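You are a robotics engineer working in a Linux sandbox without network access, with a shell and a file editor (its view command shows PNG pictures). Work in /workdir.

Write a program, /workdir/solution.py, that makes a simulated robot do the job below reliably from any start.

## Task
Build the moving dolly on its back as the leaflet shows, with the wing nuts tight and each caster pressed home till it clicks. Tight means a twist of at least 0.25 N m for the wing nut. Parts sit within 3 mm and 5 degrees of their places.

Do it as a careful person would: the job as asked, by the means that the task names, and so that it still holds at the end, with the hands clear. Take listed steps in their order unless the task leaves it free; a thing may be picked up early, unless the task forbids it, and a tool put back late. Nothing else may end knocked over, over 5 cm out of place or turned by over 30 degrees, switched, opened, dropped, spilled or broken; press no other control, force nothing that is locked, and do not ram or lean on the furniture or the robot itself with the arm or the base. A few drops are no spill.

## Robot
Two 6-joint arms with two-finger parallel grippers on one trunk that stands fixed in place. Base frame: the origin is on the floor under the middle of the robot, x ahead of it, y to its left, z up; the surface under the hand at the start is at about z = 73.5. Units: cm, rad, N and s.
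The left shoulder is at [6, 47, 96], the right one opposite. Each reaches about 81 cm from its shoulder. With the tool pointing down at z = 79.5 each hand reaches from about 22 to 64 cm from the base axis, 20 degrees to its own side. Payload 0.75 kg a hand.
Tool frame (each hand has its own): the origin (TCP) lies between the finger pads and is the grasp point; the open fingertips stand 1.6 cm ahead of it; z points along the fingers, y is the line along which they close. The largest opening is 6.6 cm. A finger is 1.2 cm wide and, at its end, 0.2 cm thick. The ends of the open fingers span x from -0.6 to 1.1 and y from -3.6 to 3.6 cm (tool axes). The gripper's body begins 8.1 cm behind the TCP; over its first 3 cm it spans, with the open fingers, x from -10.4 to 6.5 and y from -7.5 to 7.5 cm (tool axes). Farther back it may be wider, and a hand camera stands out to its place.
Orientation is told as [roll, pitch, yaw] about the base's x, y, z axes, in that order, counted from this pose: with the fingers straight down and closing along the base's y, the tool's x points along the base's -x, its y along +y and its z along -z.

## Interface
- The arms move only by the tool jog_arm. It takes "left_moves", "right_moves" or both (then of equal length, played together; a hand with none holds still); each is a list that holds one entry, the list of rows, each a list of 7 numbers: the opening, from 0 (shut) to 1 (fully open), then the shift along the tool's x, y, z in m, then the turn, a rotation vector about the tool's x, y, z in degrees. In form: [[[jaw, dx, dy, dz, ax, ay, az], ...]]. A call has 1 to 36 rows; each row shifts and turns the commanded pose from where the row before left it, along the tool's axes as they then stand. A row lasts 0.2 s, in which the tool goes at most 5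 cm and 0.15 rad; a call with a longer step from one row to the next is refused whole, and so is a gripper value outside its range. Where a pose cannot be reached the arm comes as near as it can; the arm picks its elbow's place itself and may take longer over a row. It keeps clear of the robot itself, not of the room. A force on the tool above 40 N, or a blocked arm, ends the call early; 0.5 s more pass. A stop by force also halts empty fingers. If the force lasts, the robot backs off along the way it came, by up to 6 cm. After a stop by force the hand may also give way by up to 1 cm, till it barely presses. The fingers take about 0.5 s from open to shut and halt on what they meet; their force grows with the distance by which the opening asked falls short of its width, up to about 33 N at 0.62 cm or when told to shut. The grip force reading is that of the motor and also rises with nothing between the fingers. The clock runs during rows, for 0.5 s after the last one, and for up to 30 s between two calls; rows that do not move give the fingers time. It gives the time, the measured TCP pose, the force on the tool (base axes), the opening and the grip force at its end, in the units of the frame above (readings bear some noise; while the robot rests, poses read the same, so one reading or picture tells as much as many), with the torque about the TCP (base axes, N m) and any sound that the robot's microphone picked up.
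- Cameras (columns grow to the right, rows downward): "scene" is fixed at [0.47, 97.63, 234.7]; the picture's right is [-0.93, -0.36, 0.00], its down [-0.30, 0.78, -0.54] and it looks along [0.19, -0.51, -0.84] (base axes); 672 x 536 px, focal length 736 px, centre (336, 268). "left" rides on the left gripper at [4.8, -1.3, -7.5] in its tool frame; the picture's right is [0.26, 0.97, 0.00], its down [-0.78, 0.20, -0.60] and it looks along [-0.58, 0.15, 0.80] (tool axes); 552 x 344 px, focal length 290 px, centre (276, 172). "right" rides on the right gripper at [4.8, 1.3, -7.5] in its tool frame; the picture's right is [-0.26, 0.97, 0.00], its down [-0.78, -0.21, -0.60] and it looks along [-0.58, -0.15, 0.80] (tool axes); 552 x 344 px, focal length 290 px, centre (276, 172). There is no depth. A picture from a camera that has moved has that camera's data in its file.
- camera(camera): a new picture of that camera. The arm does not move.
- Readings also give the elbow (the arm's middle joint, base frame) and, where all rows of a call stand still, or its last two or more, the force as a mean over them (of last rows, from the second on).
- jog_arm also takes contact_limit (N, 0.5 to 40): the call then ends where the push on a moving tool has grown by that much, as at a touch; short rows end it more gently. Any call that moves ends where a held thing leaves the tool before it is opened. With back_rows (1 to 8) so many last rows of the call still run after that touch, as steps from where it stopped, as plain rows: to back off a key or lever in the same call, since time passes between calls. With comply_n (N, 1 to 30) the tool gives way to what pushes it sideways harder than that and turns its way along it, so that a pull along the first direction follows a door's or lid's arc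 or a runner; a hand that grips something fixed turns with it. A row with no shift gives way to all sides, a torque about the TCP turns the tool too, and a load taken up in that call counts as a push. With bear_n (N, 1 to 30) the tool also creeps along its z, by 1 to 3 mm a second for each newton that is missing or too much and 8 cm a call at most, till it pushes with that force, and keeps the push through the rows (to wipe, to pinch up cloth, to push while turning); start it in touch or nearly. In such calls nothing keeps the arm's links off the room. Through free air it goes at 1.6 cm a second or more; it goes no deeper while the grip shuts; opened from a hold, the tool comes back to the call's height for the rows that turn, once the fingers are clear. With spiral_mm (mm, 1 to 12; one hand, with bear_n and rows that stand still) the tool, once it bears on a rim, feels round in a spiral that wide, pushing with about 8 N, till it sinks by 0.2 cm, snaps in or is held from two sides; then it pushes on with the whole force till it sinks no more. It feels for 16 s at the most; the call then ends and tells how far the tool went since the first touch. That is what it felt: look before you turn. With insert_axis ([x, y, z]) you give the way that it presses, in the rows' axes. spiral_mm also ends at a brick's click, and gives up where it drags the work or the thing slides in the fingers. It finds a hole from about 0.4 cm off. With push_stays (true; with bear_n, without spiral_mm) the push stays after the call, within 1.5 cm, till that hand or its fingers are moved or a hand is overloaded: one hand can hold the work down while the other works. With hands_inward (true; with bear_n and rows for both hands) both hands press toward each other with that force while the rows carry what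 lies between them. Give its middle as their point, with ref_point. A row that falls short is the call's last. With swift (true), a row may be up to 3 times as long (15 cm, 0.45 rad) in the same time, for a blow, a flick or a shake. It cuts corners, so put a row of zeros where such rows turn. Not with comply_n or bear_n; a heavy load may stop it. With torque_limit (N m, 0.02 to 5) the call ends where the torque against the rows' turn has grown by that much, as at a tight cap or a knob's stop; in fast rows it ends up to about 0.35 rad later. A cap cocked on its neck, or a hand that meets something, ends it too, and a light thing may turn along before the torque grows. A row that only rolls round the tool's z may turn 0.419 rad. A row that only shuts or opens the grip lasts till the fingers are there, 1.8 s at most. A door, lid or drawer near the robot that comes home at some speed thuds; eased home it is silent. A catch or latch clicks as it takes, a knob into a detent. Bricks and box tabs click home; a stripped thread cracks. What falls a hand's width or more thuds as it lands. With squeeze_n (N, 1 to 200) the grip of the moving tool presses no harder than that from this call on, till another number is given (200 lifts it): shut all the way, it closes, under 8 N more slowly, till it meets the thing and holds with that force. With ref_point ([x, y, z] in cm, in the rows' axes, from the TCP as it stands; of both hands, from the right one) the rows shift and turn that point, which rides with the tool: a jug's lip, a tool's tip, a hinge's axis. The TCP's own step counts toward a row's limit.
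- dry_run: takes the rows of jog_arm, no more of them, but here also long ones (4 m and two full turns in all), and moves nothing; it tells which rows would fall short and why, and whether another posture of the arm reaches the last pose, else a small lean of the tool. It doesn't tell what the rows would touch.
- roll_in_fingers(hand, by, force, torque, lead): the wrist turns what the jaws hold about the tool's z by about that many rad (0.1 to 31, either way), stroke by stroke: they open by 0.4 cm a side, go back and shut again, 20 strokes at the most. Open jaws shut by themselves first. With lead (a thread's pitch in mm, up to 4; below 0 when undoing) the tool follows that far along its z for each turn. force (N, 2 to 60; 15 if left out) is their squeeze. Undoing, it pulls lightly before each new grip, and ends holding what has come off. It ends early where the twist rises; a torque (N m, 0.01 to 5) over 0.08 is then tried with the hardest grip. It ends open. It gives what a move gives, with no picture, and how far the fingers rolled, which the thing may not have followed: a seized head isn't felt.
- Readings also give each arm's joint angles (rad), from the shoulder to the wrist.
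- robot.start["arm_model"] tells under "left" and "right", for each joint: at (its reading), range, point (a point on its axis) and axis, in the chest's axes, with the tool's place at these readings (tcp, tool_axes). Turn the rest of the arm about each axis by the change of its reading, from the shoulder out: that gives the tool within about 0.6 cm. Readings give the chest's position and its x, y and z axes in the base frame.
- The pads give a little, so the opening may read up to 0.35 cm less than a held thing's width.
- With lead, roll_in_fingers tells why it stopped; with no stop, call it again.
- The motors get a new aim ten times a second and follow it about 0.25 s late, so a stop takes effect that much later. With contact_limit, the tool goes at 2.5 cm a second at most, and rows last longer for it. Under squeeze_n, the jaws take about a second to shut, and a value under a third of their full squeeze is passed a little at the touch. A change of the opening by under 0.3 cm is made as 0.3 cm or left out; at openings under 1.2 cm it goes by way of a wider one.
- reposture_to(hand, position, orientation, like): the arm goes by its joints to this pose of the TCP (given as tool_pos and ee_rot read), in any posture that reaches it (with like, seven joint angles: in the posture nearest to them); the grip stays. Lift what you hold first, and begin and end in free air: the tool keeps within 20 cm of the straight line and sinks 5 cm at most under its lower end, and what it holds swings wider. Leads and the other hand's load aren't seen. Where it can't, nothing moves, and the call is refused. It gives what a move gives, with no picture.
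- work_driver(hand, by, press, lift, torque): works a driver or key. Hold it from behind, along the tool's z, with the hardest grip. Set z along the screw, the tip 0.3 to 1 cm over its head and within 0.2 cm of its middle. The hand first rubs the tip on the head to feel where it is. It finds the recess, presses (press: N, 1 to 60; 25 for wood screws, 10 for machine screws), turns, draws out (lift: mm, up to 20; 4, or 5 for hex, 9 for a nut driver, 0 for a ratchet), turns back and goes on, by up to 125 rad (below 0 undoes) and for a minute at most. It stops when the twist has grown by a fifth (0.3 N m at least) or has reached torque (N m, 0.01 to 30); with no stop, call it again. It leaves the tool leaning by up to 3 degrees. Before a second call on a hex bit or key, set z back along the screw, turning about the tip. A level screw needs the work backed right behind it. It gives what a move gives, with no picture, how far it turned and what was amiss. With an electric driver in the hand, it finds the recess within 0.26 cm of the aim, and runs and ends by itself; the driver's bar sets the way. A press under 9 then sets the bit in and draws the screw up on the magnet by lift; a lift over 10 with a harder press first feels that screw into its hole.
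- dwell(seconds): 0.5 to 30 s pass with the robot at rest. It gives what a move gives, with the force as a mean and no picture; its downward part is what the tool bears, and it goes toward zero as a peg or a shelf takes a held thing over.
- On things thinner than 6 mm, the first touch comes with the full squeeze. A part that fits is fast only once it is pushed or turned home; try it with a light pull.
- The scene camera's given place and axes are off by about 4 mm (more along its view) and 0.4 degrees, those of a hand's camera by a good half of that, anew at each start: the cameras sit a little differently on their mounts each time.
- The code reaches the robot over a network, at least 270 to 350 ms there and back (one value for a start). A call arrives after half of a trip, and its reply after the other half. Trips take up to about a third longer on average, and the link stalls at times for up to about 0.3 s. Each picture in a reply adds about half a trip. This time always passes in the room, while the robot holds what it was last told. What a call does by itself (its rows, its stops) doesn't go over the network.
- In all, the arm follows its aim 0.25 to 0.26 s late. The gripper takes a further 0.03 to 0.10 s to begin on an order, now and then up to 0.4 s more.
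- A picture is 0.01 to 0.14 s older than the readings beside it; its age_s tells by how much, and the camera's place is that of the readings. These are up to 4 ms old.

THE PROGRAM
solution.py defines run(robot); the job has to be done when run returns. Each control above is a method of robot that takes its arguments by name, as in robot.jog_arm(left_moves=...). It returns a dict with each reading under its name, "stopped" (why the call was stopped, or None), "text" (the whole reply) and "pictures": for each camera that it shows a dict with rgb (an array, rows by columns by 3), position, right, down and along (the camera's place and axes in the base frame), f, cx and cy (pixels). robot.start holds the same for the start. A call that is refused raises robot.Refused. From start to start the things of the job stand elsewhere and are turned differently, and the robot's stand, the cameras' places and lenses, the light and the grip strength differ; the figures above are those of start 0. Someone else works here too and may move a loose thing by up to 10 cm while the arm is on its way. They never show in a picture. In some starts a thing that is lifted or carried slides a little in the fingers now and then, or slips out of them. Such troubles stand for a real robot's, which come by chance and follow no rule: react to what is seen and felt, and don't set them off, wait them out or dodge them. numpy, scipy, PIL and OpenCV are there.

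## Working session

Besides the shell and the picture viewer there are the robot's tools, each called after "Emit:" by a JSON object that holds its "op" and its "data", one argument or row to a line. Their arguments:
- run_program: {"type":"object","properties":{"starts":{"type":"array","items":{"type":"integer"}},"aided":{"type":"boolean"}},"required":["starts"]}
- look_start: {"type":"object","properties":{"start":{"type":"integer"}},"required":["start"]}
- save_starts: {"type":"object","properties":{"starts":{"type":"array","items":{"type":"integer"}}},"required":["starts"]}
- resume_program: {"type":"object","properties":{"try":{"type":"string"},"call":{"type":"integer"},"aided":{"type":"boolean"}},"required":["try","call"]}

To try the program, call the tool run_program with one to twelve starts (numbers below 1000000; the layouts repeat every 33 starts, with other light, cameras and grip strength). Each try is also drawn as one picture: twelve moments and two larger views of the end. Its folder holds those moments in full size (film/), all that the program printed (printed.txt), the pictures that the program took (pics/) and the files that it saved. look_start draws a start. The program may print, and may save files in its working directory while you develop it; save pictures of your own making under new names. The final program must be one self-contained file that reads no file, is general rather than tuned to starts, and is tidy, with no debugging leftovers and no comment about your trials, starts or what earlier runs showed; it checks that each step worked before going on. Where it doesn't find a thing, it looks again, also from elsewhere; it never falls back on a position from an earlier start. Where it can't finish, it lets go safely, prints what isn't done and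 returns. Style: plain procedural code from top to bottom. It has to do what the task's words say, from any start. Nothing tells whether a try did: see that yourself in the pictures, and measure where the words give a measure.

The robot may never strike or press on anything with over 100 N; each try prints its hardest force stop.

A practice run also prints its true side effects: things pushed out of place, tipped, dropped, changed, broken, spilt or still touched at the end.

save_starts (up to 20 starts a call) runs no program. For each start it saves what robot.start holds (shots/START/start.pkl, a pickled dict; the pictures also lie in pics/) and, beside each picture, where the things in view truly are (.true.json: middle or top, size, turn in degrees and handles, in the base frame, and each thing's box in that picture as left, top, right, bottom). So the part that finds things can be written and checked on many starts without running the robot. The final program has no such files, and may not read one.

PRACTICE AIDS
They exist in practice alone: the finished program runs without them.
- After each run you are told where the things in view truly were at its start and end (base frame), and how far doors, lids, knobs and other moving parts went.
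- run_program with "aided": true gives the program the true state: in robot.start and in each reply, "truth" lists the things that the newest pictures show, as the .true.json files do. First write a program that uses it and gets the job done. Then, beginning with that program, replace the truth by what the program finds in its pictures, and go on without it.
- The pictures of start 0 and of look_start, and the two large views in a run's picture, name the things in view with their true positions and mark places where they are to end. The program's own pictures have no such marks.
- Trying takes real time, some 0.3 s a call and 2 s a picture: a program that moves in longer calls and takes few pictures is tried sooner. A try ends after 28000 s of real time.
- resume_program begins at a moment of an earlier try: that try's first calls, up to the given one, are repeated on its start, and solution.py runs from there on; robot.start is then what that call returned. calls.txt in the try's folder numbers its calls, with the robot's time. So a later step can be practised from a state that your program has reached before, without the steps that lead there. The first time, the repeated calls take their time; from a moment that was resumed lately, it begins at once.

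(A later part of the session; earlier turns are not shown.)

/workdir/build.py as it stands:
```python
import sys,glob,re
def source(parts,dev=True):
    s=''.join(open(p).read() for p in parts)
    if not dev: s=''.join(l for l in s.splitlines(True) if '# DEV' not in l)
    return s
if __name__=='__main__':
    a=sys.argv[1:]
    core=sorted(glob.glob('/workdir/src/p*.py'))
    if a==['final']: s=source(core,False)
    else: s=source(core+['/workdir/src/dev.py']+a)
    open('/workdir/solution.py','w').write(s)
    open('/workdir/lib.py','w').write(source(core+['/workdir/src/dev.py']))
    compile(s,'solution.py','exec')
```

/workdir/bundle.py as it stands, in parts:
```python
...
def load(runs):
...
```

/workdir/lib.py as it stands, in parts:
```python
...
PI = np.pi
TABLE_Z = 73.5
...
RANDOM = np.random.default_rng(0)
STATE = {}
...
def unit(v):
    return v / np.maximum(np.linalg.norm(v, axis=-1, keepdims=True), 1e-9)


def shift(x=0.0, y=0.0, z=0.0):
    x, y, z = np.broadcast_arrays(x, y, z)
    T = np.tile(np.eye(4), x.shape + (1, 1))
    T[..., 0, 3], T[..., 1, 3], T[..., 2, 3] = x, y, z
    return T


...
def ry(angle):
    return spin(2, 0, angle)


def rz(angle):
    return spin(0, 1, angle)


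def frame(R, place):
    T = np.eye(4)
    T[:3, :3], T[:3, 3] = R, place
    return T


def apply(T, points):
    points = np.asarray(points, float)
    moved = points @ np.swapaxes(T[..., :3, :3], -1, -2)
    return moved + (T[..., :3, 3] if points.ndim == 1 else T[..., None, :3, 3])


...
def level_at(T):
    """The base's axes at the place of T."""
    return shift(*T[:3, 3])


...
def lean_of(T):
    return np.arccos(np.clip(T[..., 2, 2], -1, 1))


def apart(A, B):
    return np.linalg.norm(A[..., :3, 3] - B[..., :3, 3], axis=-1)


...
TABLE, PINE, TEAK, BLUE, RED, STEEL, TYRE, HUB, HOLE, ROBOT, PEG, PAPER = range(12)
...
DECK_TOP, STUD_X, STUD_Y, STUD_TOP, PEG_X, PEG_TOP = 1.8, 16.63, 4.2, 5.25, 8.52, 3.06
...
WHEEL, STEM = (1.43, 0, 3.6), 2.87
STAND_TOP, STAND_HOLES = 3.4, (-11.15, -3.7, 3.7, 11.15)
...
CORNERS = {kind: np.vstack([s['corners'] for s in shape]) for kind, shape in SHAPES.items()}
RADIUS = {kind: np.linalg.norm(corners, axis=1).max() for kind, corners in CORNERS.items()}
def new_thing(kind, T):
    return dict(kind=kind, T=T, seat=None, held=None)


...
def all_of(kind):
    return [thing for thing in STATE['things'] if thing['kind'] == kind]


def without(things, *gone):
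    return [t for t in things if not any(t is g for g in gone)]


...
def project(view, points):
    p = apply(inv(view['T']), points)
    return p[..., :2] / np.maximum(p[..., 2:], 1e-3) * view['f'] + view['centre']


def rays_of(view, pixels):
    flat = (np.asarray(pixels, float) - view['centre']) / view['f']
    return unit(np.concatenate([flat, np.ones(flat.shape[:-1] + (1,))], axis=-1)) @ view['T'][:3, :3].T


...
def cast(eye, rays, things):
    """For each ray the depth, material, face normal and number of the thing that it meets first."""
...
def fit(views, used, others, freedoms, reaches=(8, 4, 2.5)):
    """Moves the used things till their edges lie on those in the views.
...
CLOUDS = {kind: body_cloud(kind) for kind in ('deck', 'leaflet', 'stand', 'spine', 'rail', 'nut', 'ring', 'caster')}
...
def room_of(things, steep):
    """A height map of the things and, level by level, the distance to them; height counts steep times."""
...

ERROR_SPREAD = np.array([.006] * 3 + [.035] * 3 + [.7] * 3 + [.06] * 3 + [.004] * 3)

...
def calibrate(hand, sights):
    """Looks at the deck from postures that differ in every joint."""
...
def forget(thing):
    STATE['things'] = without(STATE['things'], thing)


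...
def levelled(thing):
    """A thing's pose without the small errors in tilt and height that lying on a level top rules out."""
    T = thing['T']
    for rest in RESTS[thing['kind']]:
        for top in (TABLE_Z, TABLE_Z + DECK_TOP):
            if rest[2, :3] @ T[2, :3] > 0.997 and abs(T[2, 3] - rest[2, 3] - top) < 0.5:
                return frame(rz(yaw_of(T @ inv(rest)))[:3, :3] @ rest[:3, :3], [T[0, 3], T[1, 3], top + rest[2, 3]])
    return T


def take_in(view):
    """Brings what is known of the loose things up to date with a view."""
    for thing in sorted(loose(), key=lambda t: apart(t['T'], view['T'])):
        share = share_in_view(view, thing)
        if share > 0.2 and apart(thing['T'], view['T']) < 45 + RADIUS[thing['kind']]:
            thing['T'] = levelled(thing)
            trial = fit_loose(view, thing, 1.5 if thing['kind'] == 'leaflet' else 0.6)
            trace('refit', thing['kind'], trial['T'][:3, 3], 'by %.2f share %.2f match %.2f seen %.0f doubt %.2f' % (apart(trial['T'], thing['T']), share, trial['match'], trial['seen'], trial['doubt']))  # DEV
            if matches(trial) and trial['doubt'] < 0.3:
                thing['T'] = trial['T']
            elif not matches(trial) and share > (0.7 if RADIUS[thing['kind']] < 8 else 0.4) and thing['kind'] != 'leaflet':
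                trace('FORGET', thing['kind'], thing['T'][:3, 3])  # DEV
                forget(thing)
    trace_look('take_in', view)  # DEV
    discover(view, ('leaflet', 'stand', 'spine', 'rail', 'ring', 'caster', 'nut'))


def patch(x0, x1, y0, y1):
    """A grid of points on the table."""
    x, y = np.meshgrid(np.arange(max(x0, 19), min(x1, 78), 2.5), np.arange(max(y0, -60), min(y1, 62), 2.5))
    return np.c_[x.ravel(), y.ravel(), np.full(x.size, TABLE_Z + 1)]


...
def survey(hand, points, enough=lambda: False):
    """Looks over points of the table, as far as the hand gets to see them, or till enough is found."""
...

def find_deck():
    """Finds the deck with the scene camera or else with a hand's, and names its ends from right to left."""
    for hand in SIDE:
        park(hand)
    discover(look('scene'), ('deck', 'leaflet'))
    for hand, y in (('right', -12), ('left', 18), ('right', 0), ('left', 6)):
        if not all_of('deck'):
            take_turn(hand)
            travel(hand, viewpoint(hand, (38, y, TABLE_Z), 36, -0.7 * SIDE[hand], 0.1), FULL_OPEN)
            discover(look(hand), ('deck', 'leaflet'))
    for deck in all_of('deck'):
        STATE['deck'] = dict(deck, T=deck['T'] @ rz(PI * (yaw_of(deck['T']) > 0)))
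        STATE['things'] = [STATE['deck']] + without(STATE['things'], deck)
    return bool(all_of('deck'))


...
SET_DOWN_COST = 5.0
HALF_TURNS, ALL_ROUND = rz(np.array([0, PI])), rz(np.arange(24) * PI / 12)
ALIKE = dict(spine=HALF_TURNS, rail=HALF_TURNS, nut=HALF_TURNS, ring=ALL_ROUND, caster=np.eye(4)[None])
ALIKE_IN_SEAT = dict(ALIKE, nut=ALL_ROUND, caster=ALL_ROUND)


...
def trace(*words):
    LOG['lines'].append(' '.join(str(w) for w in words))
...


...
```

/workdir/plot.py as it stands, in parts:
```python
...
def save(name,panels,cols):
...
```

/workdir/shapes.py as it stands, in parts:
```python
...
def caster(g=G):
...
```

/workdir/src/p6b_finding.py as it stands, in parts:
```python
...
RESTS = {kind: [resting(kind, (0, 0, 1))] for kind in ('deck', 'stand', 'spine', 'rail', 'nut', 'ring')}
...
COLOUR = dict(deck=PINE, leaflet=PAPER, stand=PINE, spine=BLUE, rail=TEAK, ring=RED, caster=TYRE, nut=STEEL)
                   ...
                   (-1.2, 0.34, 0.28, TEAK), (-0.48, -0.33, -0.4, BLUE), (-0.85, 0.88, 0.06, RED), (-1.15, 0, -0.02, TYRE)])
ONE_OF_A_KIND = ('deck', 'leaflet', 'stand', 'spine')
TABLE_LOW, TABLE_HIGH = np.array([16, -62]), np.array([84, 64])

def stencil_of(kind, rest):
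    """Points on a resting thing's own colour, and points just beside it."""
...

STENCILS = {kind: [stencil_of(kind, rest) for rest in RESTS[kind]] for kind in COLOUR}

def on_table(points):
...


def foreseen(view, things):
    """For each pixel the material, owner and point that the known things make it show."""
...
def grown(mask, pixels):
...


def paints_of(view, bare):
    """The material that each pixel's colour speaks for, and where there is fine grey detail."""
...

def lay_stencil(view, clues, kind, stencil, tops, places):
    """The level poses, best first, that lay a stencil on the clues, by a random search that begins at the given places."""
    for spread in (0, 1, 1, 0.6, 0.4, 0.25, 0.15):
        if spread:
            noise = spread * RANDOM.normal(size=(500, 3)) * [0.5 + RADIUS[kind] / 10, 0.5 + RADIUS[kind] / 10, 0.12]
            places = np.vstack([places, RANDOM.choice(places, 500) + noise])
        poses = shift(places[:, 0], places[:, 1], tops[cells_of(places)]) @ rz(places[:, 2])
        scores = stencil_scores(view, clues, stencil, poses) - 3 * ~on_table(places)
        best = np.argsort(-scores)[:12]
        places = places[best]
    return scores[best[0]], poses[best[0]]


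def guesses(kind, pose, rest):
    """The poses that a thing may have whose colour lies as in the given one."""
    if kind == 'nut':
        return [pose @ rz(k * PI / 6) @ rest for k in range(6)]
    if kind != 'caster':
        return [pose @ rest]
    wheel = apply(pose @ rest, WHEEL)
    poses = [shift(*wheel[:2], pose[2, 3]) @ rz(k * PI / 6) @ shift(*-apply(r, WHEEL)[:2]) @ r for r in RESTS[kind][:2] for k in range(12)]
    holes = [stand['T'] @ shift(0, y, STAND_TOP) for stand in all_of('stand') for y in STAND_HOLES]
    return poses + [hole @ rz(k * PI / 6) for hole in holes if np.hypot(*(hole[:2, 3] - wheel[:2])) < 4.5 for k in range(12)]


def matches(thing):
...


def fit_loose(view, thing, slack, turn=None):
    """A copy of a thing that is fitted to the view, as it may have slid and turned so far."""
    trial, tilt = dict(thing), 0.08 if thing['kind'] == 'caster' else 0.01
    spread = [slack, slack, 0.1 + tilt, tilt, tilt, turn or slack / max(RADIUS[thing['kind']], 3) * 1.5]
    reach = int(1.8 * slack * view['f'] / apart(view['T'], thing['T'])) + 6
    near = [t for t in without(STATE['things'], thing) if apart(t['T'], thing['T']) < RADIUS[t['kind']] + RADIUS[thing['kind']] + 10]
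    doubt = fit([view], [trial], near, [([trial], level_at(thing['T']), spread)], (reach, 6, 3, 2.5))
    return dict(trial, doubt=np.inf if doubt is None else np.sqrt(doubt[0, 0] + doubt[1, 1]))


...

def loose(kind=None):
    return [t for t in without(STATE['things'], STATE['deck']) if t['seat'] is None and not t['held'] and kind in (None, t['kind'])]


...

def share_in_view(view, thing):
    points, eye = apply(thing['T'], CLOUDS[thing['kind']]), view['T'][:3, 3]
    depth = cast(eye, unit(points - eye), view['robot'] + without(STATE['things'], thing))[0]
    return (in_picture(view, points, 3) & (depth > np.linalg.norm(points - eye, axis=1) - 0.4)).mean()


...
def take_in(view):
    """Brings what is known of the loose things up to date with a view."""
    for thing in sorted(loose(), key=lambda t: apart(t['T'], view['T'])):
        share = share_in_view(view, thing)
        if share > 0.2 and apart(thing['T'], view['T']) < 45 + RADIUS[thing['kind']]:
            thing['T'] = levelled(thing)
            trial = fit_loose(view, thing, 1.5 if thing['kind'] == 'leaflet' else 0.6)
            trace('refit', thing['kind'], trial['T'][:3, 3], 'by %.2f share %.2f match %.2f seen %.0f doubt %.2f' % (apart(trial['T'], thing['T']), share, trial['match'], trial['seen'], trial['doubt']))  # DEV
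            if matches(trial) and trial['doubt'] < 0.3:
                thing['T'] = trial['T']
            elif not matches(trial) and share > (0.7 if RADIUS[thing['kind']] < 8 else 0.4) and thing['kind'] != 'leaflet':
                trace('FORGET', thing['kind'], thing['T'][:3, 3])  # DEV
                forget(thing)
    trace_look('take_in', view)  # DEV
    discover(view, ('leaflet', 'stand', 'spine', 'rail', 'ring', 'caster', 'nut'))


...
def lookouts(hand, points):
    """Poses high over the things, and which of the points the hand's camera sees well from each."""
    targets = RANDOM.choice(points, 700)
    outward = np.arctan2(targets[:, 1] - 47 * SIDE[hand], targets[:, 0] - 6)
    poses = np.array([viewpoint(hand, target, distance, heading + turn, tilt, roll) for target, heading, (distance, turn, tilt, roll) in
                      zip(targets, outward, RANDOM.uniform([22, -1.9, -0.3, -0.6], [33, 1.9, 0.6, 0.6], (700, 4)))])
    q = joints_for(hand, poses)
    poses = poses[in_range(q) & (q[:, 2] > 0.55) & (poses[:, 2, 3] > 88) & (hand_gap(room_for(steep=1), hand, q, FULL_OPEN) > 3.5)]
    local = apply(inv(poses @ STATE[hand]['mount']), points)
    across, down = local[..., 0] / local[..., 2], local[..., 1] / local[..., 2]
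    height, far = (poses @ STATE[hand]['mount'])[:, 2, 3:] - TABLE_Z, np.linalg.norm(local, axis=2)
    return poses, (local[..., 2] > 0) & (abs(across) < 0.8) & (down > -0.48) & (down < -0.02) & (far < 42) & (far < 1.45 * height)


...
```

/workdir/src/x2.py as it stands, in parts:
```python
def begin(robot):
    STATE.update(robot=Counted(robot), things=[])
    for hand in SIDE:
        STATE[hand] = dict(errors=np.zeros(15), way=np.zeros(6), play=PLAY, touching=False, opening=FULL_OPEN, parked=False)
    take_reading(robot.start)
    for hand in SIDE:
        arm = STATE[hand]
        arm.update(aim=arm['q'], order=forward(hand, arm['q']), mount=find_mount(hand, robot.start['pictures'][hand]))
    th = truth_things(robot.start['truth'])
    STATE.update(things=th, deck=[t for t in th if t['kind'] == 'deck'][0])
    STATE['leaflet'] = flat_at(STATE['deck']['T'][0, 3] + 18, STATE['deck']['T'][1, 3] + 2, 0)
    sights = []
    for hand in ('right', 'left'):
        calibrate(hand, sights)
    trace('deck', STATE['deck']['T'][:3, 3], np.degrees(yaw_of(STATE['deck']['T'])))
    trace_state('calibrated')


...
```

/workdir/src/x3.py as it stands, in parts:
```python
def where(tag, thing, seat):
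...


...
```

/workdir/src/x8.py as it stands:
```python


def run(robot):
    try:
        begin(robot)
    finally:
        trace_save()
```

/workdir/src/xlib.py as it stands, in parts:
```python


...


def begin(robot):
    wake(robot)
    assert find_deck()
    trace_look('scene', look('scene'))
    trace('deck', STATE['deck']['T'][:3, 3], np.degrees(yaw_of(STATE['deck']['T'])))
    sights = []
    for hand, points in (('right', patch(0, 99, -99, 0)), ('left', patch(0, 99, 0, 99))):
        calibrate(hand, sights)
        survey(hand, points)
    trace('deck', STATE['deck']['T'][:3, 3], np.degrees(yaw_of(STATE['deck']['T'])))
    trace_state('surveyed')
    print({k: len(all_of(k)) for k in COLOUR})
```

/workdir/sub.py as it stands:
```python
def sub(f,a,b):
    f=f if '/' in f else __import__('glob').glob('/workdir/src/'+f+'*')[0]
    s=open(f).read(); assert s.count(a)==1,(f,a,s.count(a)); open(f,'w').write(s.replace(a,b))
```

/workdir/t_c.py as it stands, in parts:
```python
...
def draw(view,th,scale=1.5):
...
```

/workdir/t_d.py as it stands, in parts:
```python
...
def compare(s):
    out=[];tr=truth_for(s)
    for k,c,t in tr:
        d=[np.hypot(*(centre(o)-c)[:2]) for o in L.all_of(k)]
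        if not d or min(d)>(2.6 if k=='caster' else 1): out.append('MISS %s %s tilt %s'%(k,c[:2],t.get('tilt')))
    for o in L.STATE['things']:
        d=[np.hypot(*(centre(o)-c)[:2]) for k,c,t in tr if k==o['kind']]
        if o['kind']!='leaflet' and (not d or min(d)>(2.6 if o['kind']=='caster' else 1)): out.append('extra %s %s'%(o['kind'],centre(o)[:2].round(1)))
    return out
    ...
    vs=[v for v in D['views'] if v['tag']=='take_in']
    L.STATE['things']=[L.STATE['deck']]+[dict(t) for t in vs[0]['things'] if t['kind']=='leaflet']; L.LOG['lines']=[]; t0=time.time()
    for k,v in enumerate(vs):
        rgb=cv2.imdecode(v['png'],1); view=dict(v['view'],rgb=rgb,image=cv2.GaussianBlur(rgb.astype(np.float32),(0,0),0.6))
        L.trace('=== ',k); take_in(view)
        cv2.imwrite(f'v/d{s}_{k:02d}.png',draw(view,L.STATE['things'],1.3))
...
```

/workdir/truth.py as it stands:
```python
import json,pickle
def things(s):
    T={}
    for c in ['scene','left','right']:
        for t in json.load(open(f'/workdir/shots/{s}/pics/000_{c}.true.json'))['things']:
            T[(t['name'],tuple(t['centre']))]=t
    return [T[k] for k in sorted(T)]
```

View /workdir/v/m.png

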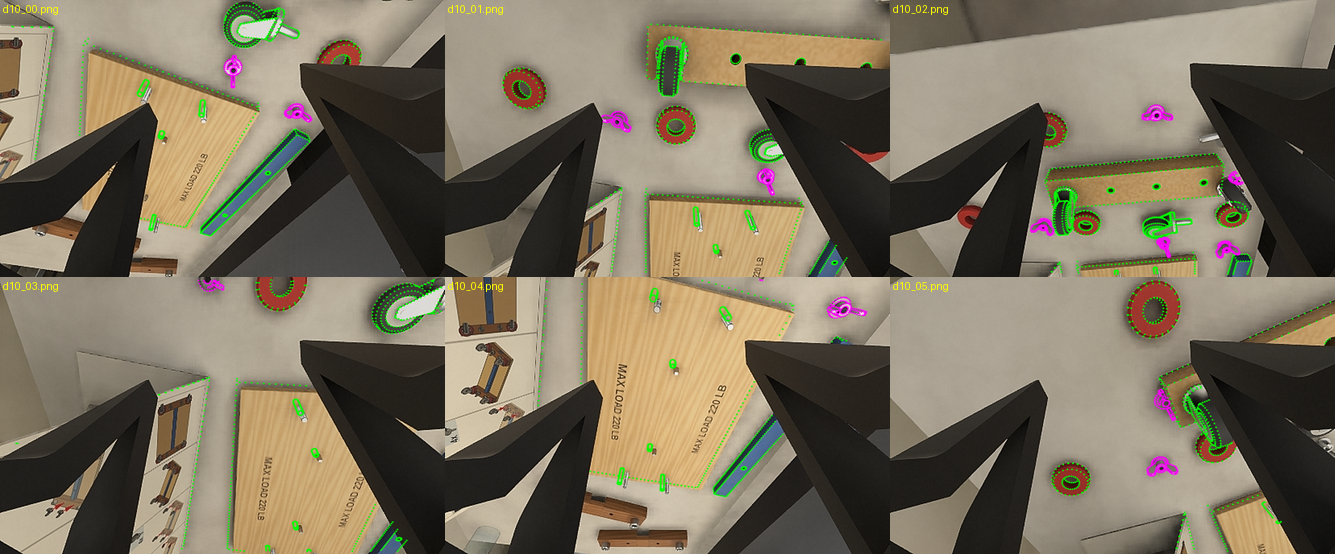

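```bash
cd /workdir && python3 - <<'E'
from sub import sub
import re
sub('p6a',"ERROR_SPREAD = np.array([.006] * 3 + [.035] * 3 + [.7] * 3 + [.06] * 3 + [.004] * 3)","ERROR_SPREAD = np.array([.012, .006, .006] + [.04] * 3 + [.25, .25, .7] + [.06] * 3 + [.004] * 3)")
s=open('src/p6b_finding.py').read()
a=s.index('def fit_loose'); b=s.index('def loose(')
s=s[:a]+'''def fit_loose(view, thing, slack, turn=None, tilt=None, polish=(3, 2.5)):
    """A copy of a thing that is fitted to the view, as it may have slid, turned and tilted so far."""
    trial, tilt = dict(thing), tilt or (0.08 if thing['kind'] == 'caster' else 0.01)
    spread = [slack, slack, 0.1 + tilt, tilt, tilt, turn or slack / max(RADIUS[thing['kind']], 3) * 1.5]
    reach = int(1.8 * slack * view['f'] / apart(view['T'], thing['T'])) + 6
    near = [t for t in without(STATE['things'], thing) if apart(t['T'], thing['T']) < RADIUS[t['kind']] + RADIUS[thing['kind']] + 10]
    doubt = fit([view], [trial], near, [([trial], level_at(thing['T']), spread)], (reach, 6, *polish))
    return dict(trial, doubt=np.inf if doubt is None else np.sqrt(doubt[0, 0] + doubt[1, 1]))


def merit(thing):
    return thing['match'] * thing['seen'] ** 0.2


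def tumbled(view, kind, pose, shows):
    """The best fit of a small thing in any attitude, for one that leans on something or has fallen."""
    eye, heart = view['T'][:3, 3], apply(pose @ RESTS[kind][0], HEART[kind])
    pixels, middle = np.argwhere(shows)[:, ::-1], project(view, heart)
    for _ in range(3):
        away = np.linalg.norm(pixels - middle, axis=1)
        middle = pixels[away <= away.min() + 3 * view['f'] / np.linalg.norm(heart - eye)].mean(axis=0)
    ray, top, trials = rays_of(view, middle), min(pose[2, 3], TABLE_Z + DECK_TOP * (apart(pose, STATE['deck']['T']) < 23)), []
    for quaternion in RANDOM.normal(size=(dict(caster=260, nut=120, ring=25)[kind], 4)):
        T = frame(Rotation.from_quat(quaternion).as_matrix(), 0) @ shift(*np.negative(HEART[kind]))
        z = top - apply(T, CORNERS[kind])[:, 2].min()
        if kind != 'caster' or T[2, 2] > -0.5:
            trials.append(fit_loose(view, new_thing(kind, shift(*(eye + ray * (z - eye[2]) / ray[2])) @ T), 0.5, 0.25, 0.25, ()))
    for keep in (16, 4):
        trials = [fit_loose(view, t, 0.3, 0.15, 0.15) for t in sorted(trials, key=merit)[-keep:]]
    return max(trials, key=merit)


def discover(view, kinds):
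    """Adds to the known things those of the given kinds that the view shows and that are not yet accounted for."""
    stuff, _, points = foreseen(view, view['robot'] + STATE['things'])
    paint, detail = paints_of(view, (stuff == TABLE) & on_table(points))
    hidden = grown(grown(stuff == ROBOT, 8) & np.isin(paint, (TYRE, TABLE)) & (view['image'].mean(axis=2) < 120), 3)
    near = np.linalg.norm(points - view['T'][:3, 3], axis=2) < 50
    tops = room_of([t for t in STATE['things'] if t['seat'] is not None or t['kind'] in ('deck', 'stand')], 1)['tops']
    for kind in kinds:
        if kind == 'leaflet':
            shows = grown(detail, 4) & ~grown(stuff == PINE, 4)
        elif kind == 'nut':
            shows = grown(detail & ~grown(np.isin(stuff, (STEEL, TYRE, HUB, HOLE, PAPER)), 6) & (paint == TABLE), 1)
            shows &= ~(grown(stuff == TABLE, 4) & grown(stuff != TABLE, 4))
        else:
            shows = (paint == COLOUR[kind]) & ~grown((stuff == COLOUR[kind]) | (stuff == PAPER), 3)
        for _ in range(8):
            seeds = points[shows & ~hidden & on_table(points) & (near | (kind in ('deck', 'leaflet')))]
            if len(seeds) < 30 or COUNT[kind] == len(all_of(kind)) == 1:
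                break
            score, pose = lay_stencil(view, np.where(hidden, 0, np.where(shows, 1, -1)), kind, tops, seeds)
            if score < (0.8 if kind == 'nut' else 0.45):
                break
            best = max((fit_loose(view, new_thing(kind, T), 0.4 + RADIUS[kind] / 20, 0.2 if RADIUS[kind] < 8 else 0.05)
                        for T in guesses(kind, pose)), key=merit)
            plain = new_thing(kind, pose @ RESTS[kind][0])
            if best['match'] < 0.75 and kind in HEART and len(all_of(kind)) < COUNT[kind] and share_in_view(view, plain, []) > 0.9:
                best = max(best, tumbled(view, kind, pose, shows & ~hidden), key=merit)
                trace('tumbled')  # DEV
            good = matches(best) and best['doubt'] < (2.5 if kind == 'leaflet' else 0.4) and (best['match'] > 0.75 or kind not in HEART)
            trace('found' if good else 'rejected', kind, best['T'][:3, 3], 'score %.2f match %.2f seen %.0f doubt %.2f lean %.0f' % (score, best['match'], best['seen'], best['doubt'], np.degrees(lean_of(best['T']))))  # DEV
            covered, owner, _ = foreseen(view, [best if good else plain])
            shows &= ~grown(owner == 0, 4)
            if good:
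                STATE['things'].append(best)
                stuff = np.where(owner == 0, covered, stuff)


'''+s[b:]
open('src/p6b_finding.py','w').write(s)
sub('p6b',"ONE_OF_A_KIND = ('deck', 'leaflet', 'stand', 'spine')\n","COUNT = dict(deck=1, leaflet=1, stand=1, spine=1, rail=2, nut=4, ring=4, caster=4)\nHEART = dict(caster=WHEEL, nut=(0, 0, 1.1), ring=(0, 0, 0))\n")
sub('p6b',"np.array([84, 64])","np.array([80, 64])")
sub('p6b',"STENCILS = {kind: [stencil_of(kind, rest) for rest in RESTS[kind]] for kind in COLOUR}","STENCILS = {kind: stencil_of(kind, RESTS[kind][0]) for kind in COLOUR}")
sub('p6b','''def lay_stencil(view, clues, kind, stencil, tops, places):
    """The level poses, best first, that lay a stencil on the clues, by a random search that begins at the given places."""
''','''def lay_stencil(view, clues, kind, tops, seeds):
    """The level pose that lays a kind's stencil best on the clues, by a random search from points that show its colour."""
    stencil, clues, eye = STENCILS[kind], np.pad(clues, 1), view['T'][:3, 3]
    yaws = RANDOM.uniform(-1, 1, 3000) * (0.6 if kind == 'leaflet' else PI)
    marks, seeds = (rz(yaws)[:, :3, :3] @ RANDOM.choice(stencil[0], 3000)[..., None])[..., 0], RANDOM.choice(seeds, 3000)
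    places = np.c_[(seeds + (eye - seeds) * marks[:, 2:] / (eye[2] - seeds[:, 2:]) - marks)[:, :2], yaws]
''')
sub('p6b','''def guesses(kind, pose, rest):
    """The poses that a thing may have whose colour lies as in the given one."""
''','''def guesses(kind, pose):
    """The poses that a resting thing may have whose colour lies as the stencil does."""
    rest = RESTS[kind][0]
''')
sub('p6b','''def share_in_view(view, thing):
    points, eye = apply(thing['T'], CLOUDS[thing['kind']]), view['T'][:3, 3]
    depth = cast(eye, unit(points - eye), view['robot'] + without(STATE['things'], thing))[0]
''','''def share_in_view(view, thing, others):
    points, eye = apply(thing['T'], CLOUDS[thing['kind']]), view['T'][:3, 3]
    depth = cast(eye, unit(points - eye), view['robot'] + others)[0]
''')
sub('p6b',"share = share_in_view(view, thing)\n","share = share_in_view(view, thing, without(STATE['things'], thing))\n")
sub('p6b',"(poses[:, 2, 3] > 88) &","(poses[:, 2, 3] > 88) & (poses[:, 0, 3] < 64) &")
sub('./t_d.py',"(2.6 if k=='caster' else 1)","(3 if k=='caster' else 1.8)")
sub('./t_d.py',"(2.6 if o['kind']=='caster' else 1)","(3 if o['kind']=='caster' else 1.8)")
E
python3 build.py src/xlib.py src/x8.py; export OMP_NUM_THREADS=1; (python3 t_d.py 018_start0 018_start7 & python3 t_d.py 018_start10 018_start19; wait); grep -h -A1 "^tumbled\|FORGET" v/d7.txt v/d10.txt v/d0.txt v/d19.txt | grep -v "^--\|^tumbled\|^view" | cut -c1-110
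```

```text
018_start0 18 16s {} ['extra nut [ 30.6 -29.1]']
018_start10 21 24s {} ['extra stand [ 42.2 -37.4]']
018_start7 20 28s {} ['extra spine [18.7  6.4]']
018_start19 20 33s {} ['MISS nut [ 61.2 -16.8] tilt 0', 'extra nut [ 62.3 -18.2]', 'extra stand [ 48.3 -34.2]']
found caster [ 48.72 -51.09  75.43] score 1.05 match 0.80 seen 169 doubt 0.16 lean 85
found nut [ 58.71 -38.37  73.83] score 1.09 match 0.90 seen 61 doubt 0.23 lean 9
rejected nut [ 65.18 -14.93  74.43] score 0.82 match 0.46 seen 54 doubt 0.29 lean 53
rejected nut [ 61.82 -17.61  74.27] score 0.88 match 0.48 seen 56 doubt 0.22 lean 42
found caster [ 28.07 -37.63  76.63] score 0.88 match 0.92 seen 159 doubt 0.09 lean 20
FORGET stand [ 43.67 -42.9   73.5 ]
rejected caster [ 61.29 -57.97  75.51] score 0.94 match 0.24 seen 143 doubt 0.21 lean 59
rejected nut [ 57.12 -55.96  74.5 ] score 0.81 match 0.32 seen 43 doubt 0.28 lean 54
rejected nut [ 22.98 -33.91  73.51] score 1.07 match 0.43 seen 58 doubt 0.10 lean 0
rejected nut [ 22.19 -43.96  76.19] score 1.13 match 0.39 seen 43 doubt 0.18 lean 170
rejected nut [ 21.76 -39.68  75.51] score 1.07 match 0.48 seen 46 doubt 0.16 lean 129
rejected nut [ 22.97 -29.27  73.78] score 1.14 match 0.42 seen 59 doubt 0.18 lean 7
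rejected nut [ 22.45 -25.23  76.43] score 1.00 match 0.47 seen 47 doubt 0.14 lean 151
```

```bash
cd /workdir && grep -n "===\|caster \[ 4[789]" v/d7.txt | grep -B1 caster | grep -v "^--" | cut -c1-110;  grep -n "===\|caster \[ 2[78].*-3" v/d10.txt | grep -B1 caster | grep -v "^--" | cut -c1-110; grep -n "===\|stand" v/d0.txt | grep -B1 stand | grep -v "^--" | cut -c1-110
```

```text
1:===  0
6:found caster [ 48.72 -51.09  75.43] score 1.05 match 0.80 seen 169 doubt 0.16 lean 85
16:===  1
21:refit caster [ 48.74 -51.15  75.41] by 0.07 share 0.38 match 0.90 seen 55 doubt 0.34
41:===  4
44:refit caster [ 49.15 -51.48  75.4 ] by 0.59 share 0.79 match 0.84 seen 101 doubt 0.10
57:===  7
66:refit caster [ 48.82 -51.17  75.34] by 0.46 share 1.00 match 0.77 seen 172 doubt 0.22
69:===  8
71:refit caster [ 49.08 -51.26  75.32] by 0.28 share 0.42 match 0.75 seen 82 doubt 0.13
52:===  6
63:found caster [ 28.07 -37.63  76.63] score 0.88 match 0.92 seen 159 doubt 0.09 lean 20
1:===  0
4:found stand [ 43.67 -42.9   73.5 ] score 0.53 match 0.59 seen 59 doubt 0.22 lean 0
10:===  1
12:refit stand [ 42.69 -42.88  73.51] by 0.98 share 0.47 match 0.45 seen 82 doubt 0.09
13:FORGET stand [ 43.67 -42.9   73.5 ]
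15:found stand [ 42.27 -42.9   73.5 ] score 0.78 match 0.80 seen 82 doubt 0.06 lean 0
19:===  2
23:refit stand [ 42.32 -42.82  73.52] by 0.09 share 0.46 match 0.81 seen 89 doubt 0.10
40:===  4
43:refit stand [ 42.23 -42.86  73.52] by 0.10 share 0.81 match 0.87 seen 148 doubt 0.04
65:===  8
70:refit stand [ 42.29 -42.84  73.5 ] by 0.06 share 0.82 match 1.00 seen 141 doubt 0.06
```

```bash
cd /workdir && python3 - <<'E'
from PIL import Image
a=[Image.open(f).convert('RGB') for f in ('v/d7_00.png','v/d7_04.png','v/d7_07.png','v/d10_06.png')]
W=Image.new('RGB',(1440,896))
for k,i in enumerate(a): W.paste(i,((k%2)*720,(k//2)*448))
W.save('v/m.png')
E
```

```text
(no output)
```

View /workdir/v/m.png

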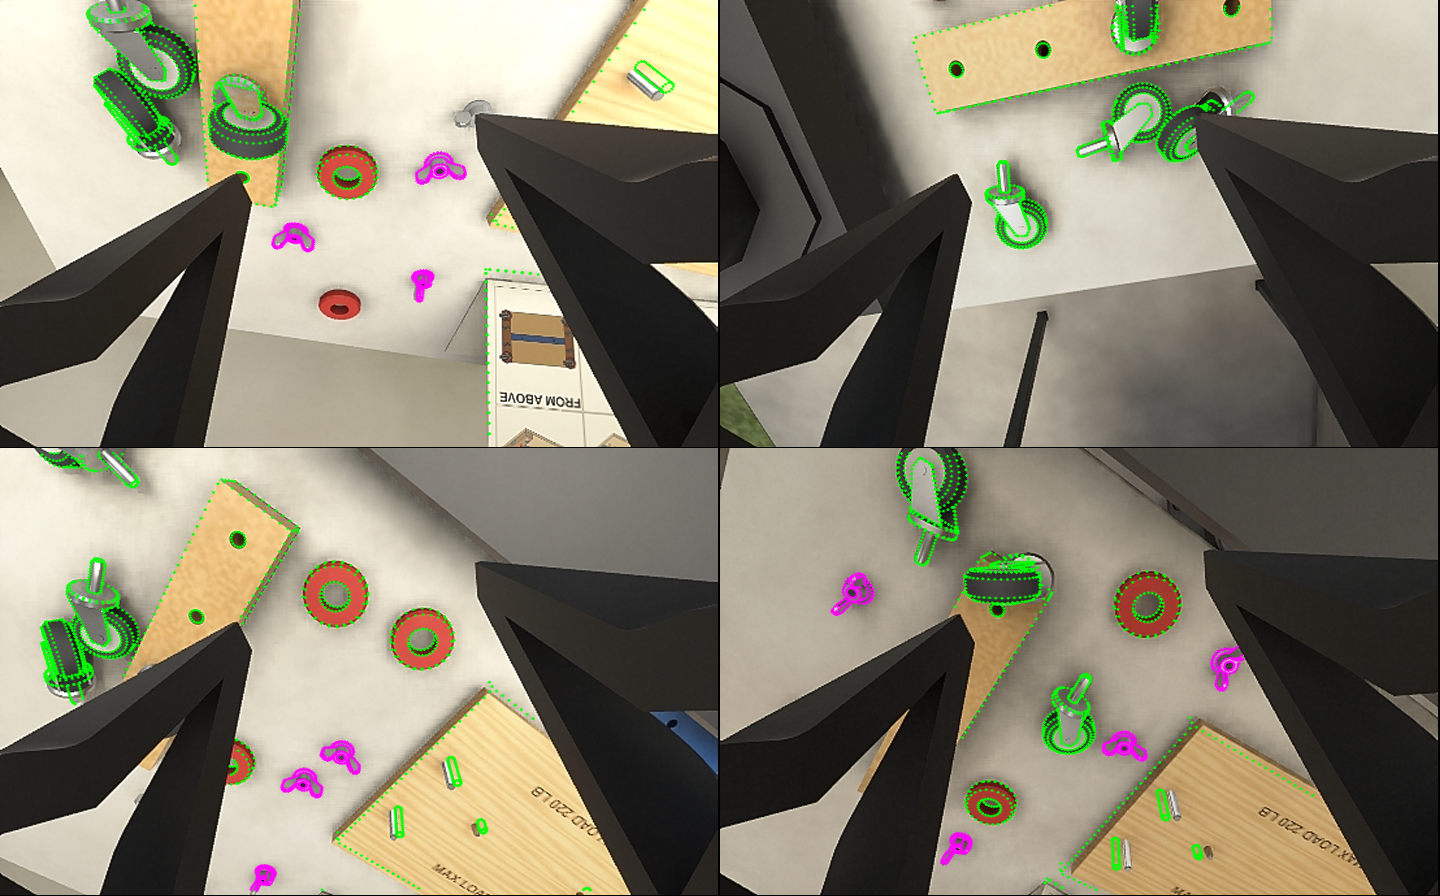

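```bash
cd /workdir && python3 - <<'E'
from sub import sub
sub('p6b','''def merit(thing):
    return thing['match'] * thing['seen'] ** 0.2
''','''def merit(thing):
    return thing['seen'] * (thing['match'] - 0.5)


def swung(view, caster):
    """The best fit of a caster whose wheel is known better than the way its fork points."""
    swings = (shift(*WHEEL) @ HALF_TURNS[:, None] @ ry(np.arange(20) * PI / 10) @ shift(*np.negative(WHEEL))).reshape(-1, 4, 4)
    poses, trials, T = caster['T'] @ swings, [], caster['T']
    for caster['T'] in poses[apply(poses, CORNERS['caster'])[..., 2].min(axis=1) > TABLE_Z - 0.9]:
        trials.append(fit_loose(view, caster, 0.25, 0.1, 0.1))
    caster['T'] = T
    return max(trials + [fit_loose(view, caster, 0.25)], key=merit)
''')
sub('p6b','''    return max(trials, key=merit)


def discover''','''    return swung(view, max(trials, key=merit)) if kind == 'caster' else max(trials, key=merit)


def discover''')
sub('p6b','''            trace('refit', thing['kind']''','''            if thing['kind'] == 'caster' and matches(trial) and share > 0.8 and levelled(thing) is thing['T']:
                thing['T'] = trial['T']
                trial = swung(view, thing)
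            trace('refit', thing['kind']''')
sub('p6b',"trial['seen'], trial['doubt']))  # DEV","trial['seen'], trial['doubt']), 'lean %.0f' % np.degrees(lean_of(trial['T'])))  # DEV")
sub('p6b',"for top in (TABLE_Z, TABLE_Z + DECK_TOP):","for top in (TABLE_Z, TABLE_Z + DECK_TOP, TABLE_Z + STAND_TOP):")
sub('p7',"HALF_TURNS, ALL_ROUND = rz(np.array([0, PI])), rz(np.arange(24) * PI / 12)\n","")
sub('p1','''def frame(R, place):''','''HALF_TURNS, ALL_ROUND = rz(np.array([0, PI])), rz(np.arange(24) * PI / 12)


def frame(R, place):''')
sub('src/xlib.py',"""    for hand, points in (('right', patch(0, 99, -99, 0)), ('left', patch(0, 99, 0, 99))):
        calibrate(hand, sights)
        survey(hand, points)
""","""    for hand in ('right', 'left'):
        calibrate(hand, sights)
    survey('left', patch(0, 70, 0, 99))
    survey('right', patch(0, 99, -99, 0))
""")
E
python3 build.py src/xlib.py src/x8.py; export OMP_NUM_THREADS=1; (python3 t_d.py 018_start0 018_start7 & python3 t_d.py 018_start10 018_start19; wait); grep -h "caster \[ 4[789]" v/d7.txt  | cut -c1-110;  grep -h "caster \[ 2[78].*-3" v/d10.txt | cut -c1-110
```

```text
018_start0 18 20s {} ['extra nut [ 30.6 -29.1]']
018_start10 21 23s {} ['extra stand [ 42.2 -37.4]']
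018_start19 20 31s {} ['MISS nut [ 61.2 -16.8] tilt 0', 'extra nut [ 62.3 -18.2]', 'extra stand [ 48.3 -34.2]']
018_start7 20 38s {} ['extra spine [18.7  6.4]']
rejected caster [ 48.11 -49.75  76.91] score 1.07 match 0.72 seen 176 doubt 0.15 lean 82
rejected caster [ 49.68 -52.56  75.45] score 0.72 match 0.53 seen 76 doubt 0.13 lean 94
found caster [ 49.16 -50.88  75.53] score 0.86 match 0.76 seen 181 doubt 0.19 lean 84
refit caster [ 49.01 -51.34  75.48] by 0.48 share 0.34 match 0.74 seen 82 doubt 0.15 lean 87
found caster [ 28.12 -37.57  76.59] score 0.88 match 0.92 seen 165 doubt 0.06 lean 25
```

```bash
cd /workdir && cat > t_f.py <<'E'
from bundle import *
from t_c import draw
ims=[]
for name,s,k,c in (('018_start10',10,6,(28.1,-37.6)),('018_start7',7,0,(49,-51)),('018_start7',7,7,(49,-51))):
    D=pickle.load(open(f'runs/{name}/trace.pkl','rb')); L.STATE.update(pickle.load(open(f'v/state{s}.pkl','rb')))
    v=[v for v in D['views'] if v['tag']=='take_in'][k]
    rgb=cv2.imdecode(v['png'],1); view=dict(v['view'],rgb=rgb,image=cv2.GaussianBlur(rgb.astype(np.float32),(0,0),0.6))
    t=min(L.all_of('caster'),key=lambda t:np.hypot(*(t['T'][:2,3]-c)))
    t['T']=fit_loose(view,t,0.6)['T']
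    swings = (shift(*WHEEL) @ HALF_TURNS[:, None] @ ry(np.arange(20) * PI / 10) @ shift(*np.negative(WHEEL))).reshape(-1, 4, 4)
    T=t['T']; tr=[]
    for P in T@swings:
        t['T']=P; a=fit_loose(view,t,.25,.1,.1); t['T']=a['T']; a=fit_loose(view,t,.25,.1,.1); tr.append(a)
    tr.sort(key=merit,reverse=True); u=project(view,apply(T,WHEEL)).astype(int)
    def crop(th):
        im=draw(view,th,4); im=cv2.copyMakeBorder(im,220,220,220,220,0); return im[u[1]*4+40:u[1]*4+400,u[0]*4+40:u[0]*4+400]
    shown=[]
    for a in tr:
        if all(apart(a['T'],b['T'])>0.7 for b in shown): shown.append(a)
    ims.append(np.hstack([crop([])]+[crop([a]) for a in shown[:3]]))
    print([('%.0f %.2f/%.0f lean %.0f low %.1f'%(merit(a),a['match'],a['seen'],np.degrees(lean_of(a['T'])),apply(a['T'],CORNERS['caster'])[:,2].min()-73.5)) for a in shown[:4]])
cv2.imwrite('v/m.png',np.vstack(ims))
E
python3 t_f.py
```

```text
['66 0.91/163 lean 25 low 0.5', '65 0.89/168 lean 5 low 0.7', '54 0.80/177 lean 58 low 2.2', '52 0.79/179 lean 76 low 3.1']
['48 0.80/158 lean 65 low 0.6', '43 0.76/166 lean 88 low 0.9', '42 0.77/159 lean 78 low 0.7', '41 0.78/147 lean 54 low -0.4']
['54 0.83/165 lean 63 low 0.6', '52 0.81/169 lean 75 low 0.9', '47 0.79/162 lean 48 low -1.2', '46 0.77/173 lean 101 low 0.9']
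```

View /workdir/v/m.png

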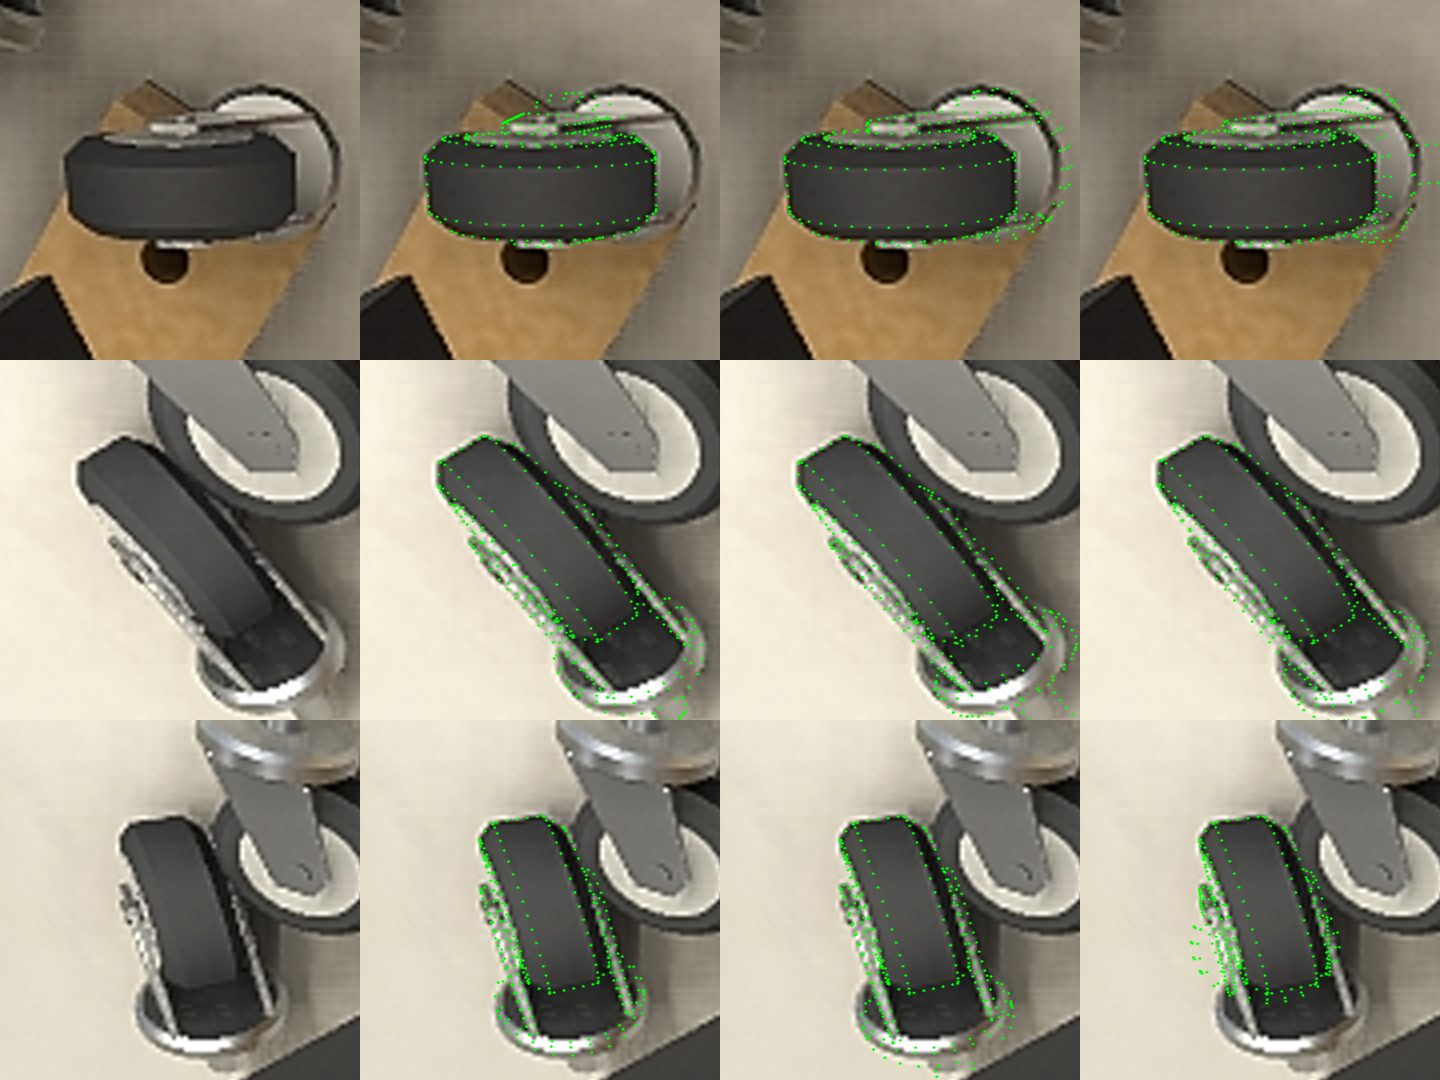

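```bash
cd /workdir && python3 - <<'E'
from sub import sub
sub('p6b','''    poses, trials, T = caster['T'] @ swings, [], caster['T']
    for caster['T'] in poses[apply(poses, CORNERS['caster'])[..., 2].min(axis=1) > TABLE_Z - 0.9]:
        trials.append(fit_loose(view, caster, 0.25, 0.1, 0.1))
    caster['T'] = T
    return max(trials + [fit_loose(view, caster, 0.25)], key=merit)
''','''    poses = caster['T'] @ swings
    trials = [dict(caster, T=T) for T in poses[apply(poses, CORNERS['caster'])[..., 2].min(axis=1) > TABLE_Z - 1.2]] + [caster]
    for keep in (41, 8, 3):
        trials = sorted((fit_loose(view, t, 0.25, 0.1, 0.1) for t in trials[-keep:]), key=merit)
    return trials[-1]
''')
sub('p6b',"""    near = [t for t in without(STATE['things'], thing) if apart(t['T'], thing['T']) < RADIUS[t['kind']] + RADIUS[thing['kind']] + 10]
""","""    near = [t for t in others_than(thing) if apart(t['T'], thing['T']) < RADIUS[t['kind']] + RADIUS[thing['kind']] + 10]
""")
sub('p6b',"""                thing['T'] = trial['T']
                trial = swung(view, thing)
""","""                trial = swung(view, trial)
""")
sub('p6b',"(best['match'] > 0.75 or kind not in HEART)","best['match'] > FIRST_MATCH.get(kind, 0)")
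sub('p6b',"COUNT = dict(","FIRST_MATCH = dict(nut=0.75, ring=0.75, caster=0.68)\nCOUNT = dict(")
sub('p6b',"share_in_view(view, thing, without(STATE['things'], thing))","share_in_view(view, thing, others_than(thing))")
sub('p6b',"    STATE['things'] = without(STATE['things'], thing)\n","    STATE['things'] = others_than(thing)\n")
sub('p2',"""    return dict(kind=kind, T=T, seat=None, held=None)
""","""    return dict(kind=kind, T=T, seat=None, held=None, name=object())
""")
sub('p2',"""    return [t for t in things if not any(t is g for g in gone)]
""","""    \"\"\"The things but for the given ones; a trial copy of a thing stands for the thing itself.\"\"\"
    return [t for t in things if not any(t['name'] is g['name'] for g in gone)]


def others_than(*gone):
    return without(STATE['things'], *gone)
""")
import glob,re
for f in glob.glob('src/p*.py'):
    s=open(f).read()
    if 'p2_' not in f: open(f,'w').write(s.replace("without(STATE['things'], ","others_than("))
sub('./t_d.py',"    L.STATE['things']=[","    L.STATE['deck']['name']=object(); L.STATE['things']=[")
sub('./t_d.py',"[dict(t) for t in vs[0]","[dict(t,name=object()) for t in vs[0]")
sub('./t_d.py',"        L.trace('=== ',k);","        view['robot']=[dict(t,name=object()) for t in view['robot']]; L.trace('=== ',k);")
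E
python3 build.py src/xlib.py src/x8.py; export OMP_NUM_THREADS=1; (python3 t_d.py 018_start7 & python3 t_d.py 018_start10; wait); grep -h "caster \[ 4[789]" v/d7.txt  | cut -c1-110;  grep -h "caster \[ 2[78].*-3" v/d10.txt | cut -c1-110
```

```text
018_start10 21 25s {} ['extra stand [ 42.2 -37.4]']
018_start7 20 33s {} ['extra spine [18.7  6.4]']
found caster [ 48.93 -50.65  75.43] score 1.01 match 0.80 seen 185 doubt 0.15 lean 72
refit caster [ 48.59 -50.71  75.41] by 0.35 share 0.23 match 0.58 seen 45 doubt 0.50 lean 74
refit caster [ 48.59 -52.88  74.83] by 2.33 share 0.88 match 0.93 seen 80 doubt 0.22 lean 68
refit caster [ 48.51 -50.15  76.39] by 3.14 share 1.00 match 0.82 seen 169 doubt 0.18 lean 69
refit caster [ 48.84 -50.34  76.37] by 0.38 share 0.39 match 0.92 seen 70 doubt 0.11 lean 71
found caster [ 27.16 -36.48  77.  ] score 0.88 match 0.90 seen 169 doubt 0.10 lean 5
```

```bash
cd /workdir && python3 - <<'E'
from sub import sub
sub('p6b',"matches(trial) and share > 0.8 and levelled","matches(trial) and trial['seen'] > 100 and levelled")
sub('p6b','''def find_deck():''','''def all_found():
    return all(len(all_of(kind)) >= n for kind, n in COUNT.items() if kind != 'leaflet')


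def survey_table(enough=lambda: False):
    for hand, points in (('left', patch(0, 70, 0, 99)), ('right', patch(0, 99, -99, 0))):
        if not enough():
            survey(hand, points, enough)


def find_deck():''')
sub('src/xlib.py',"""    survey('left', patch(0, 70, 0, 99))
    survey('right', patch(0, 99, -99, 0))
""","""    survey_table()
    if not all_found():
        print('second pass')
    survey_table(all_found)
""")
sub('src/xlib.py',"print({k: len(all_of(k)) for k in COLOUR})","print({k: len(all_of(k)) for k in COLOUR if len(all_of(k)) != COUNT[k]})")
E
python3 build.py src/xlib.py src/x8.py
```

```text
(no output)
```

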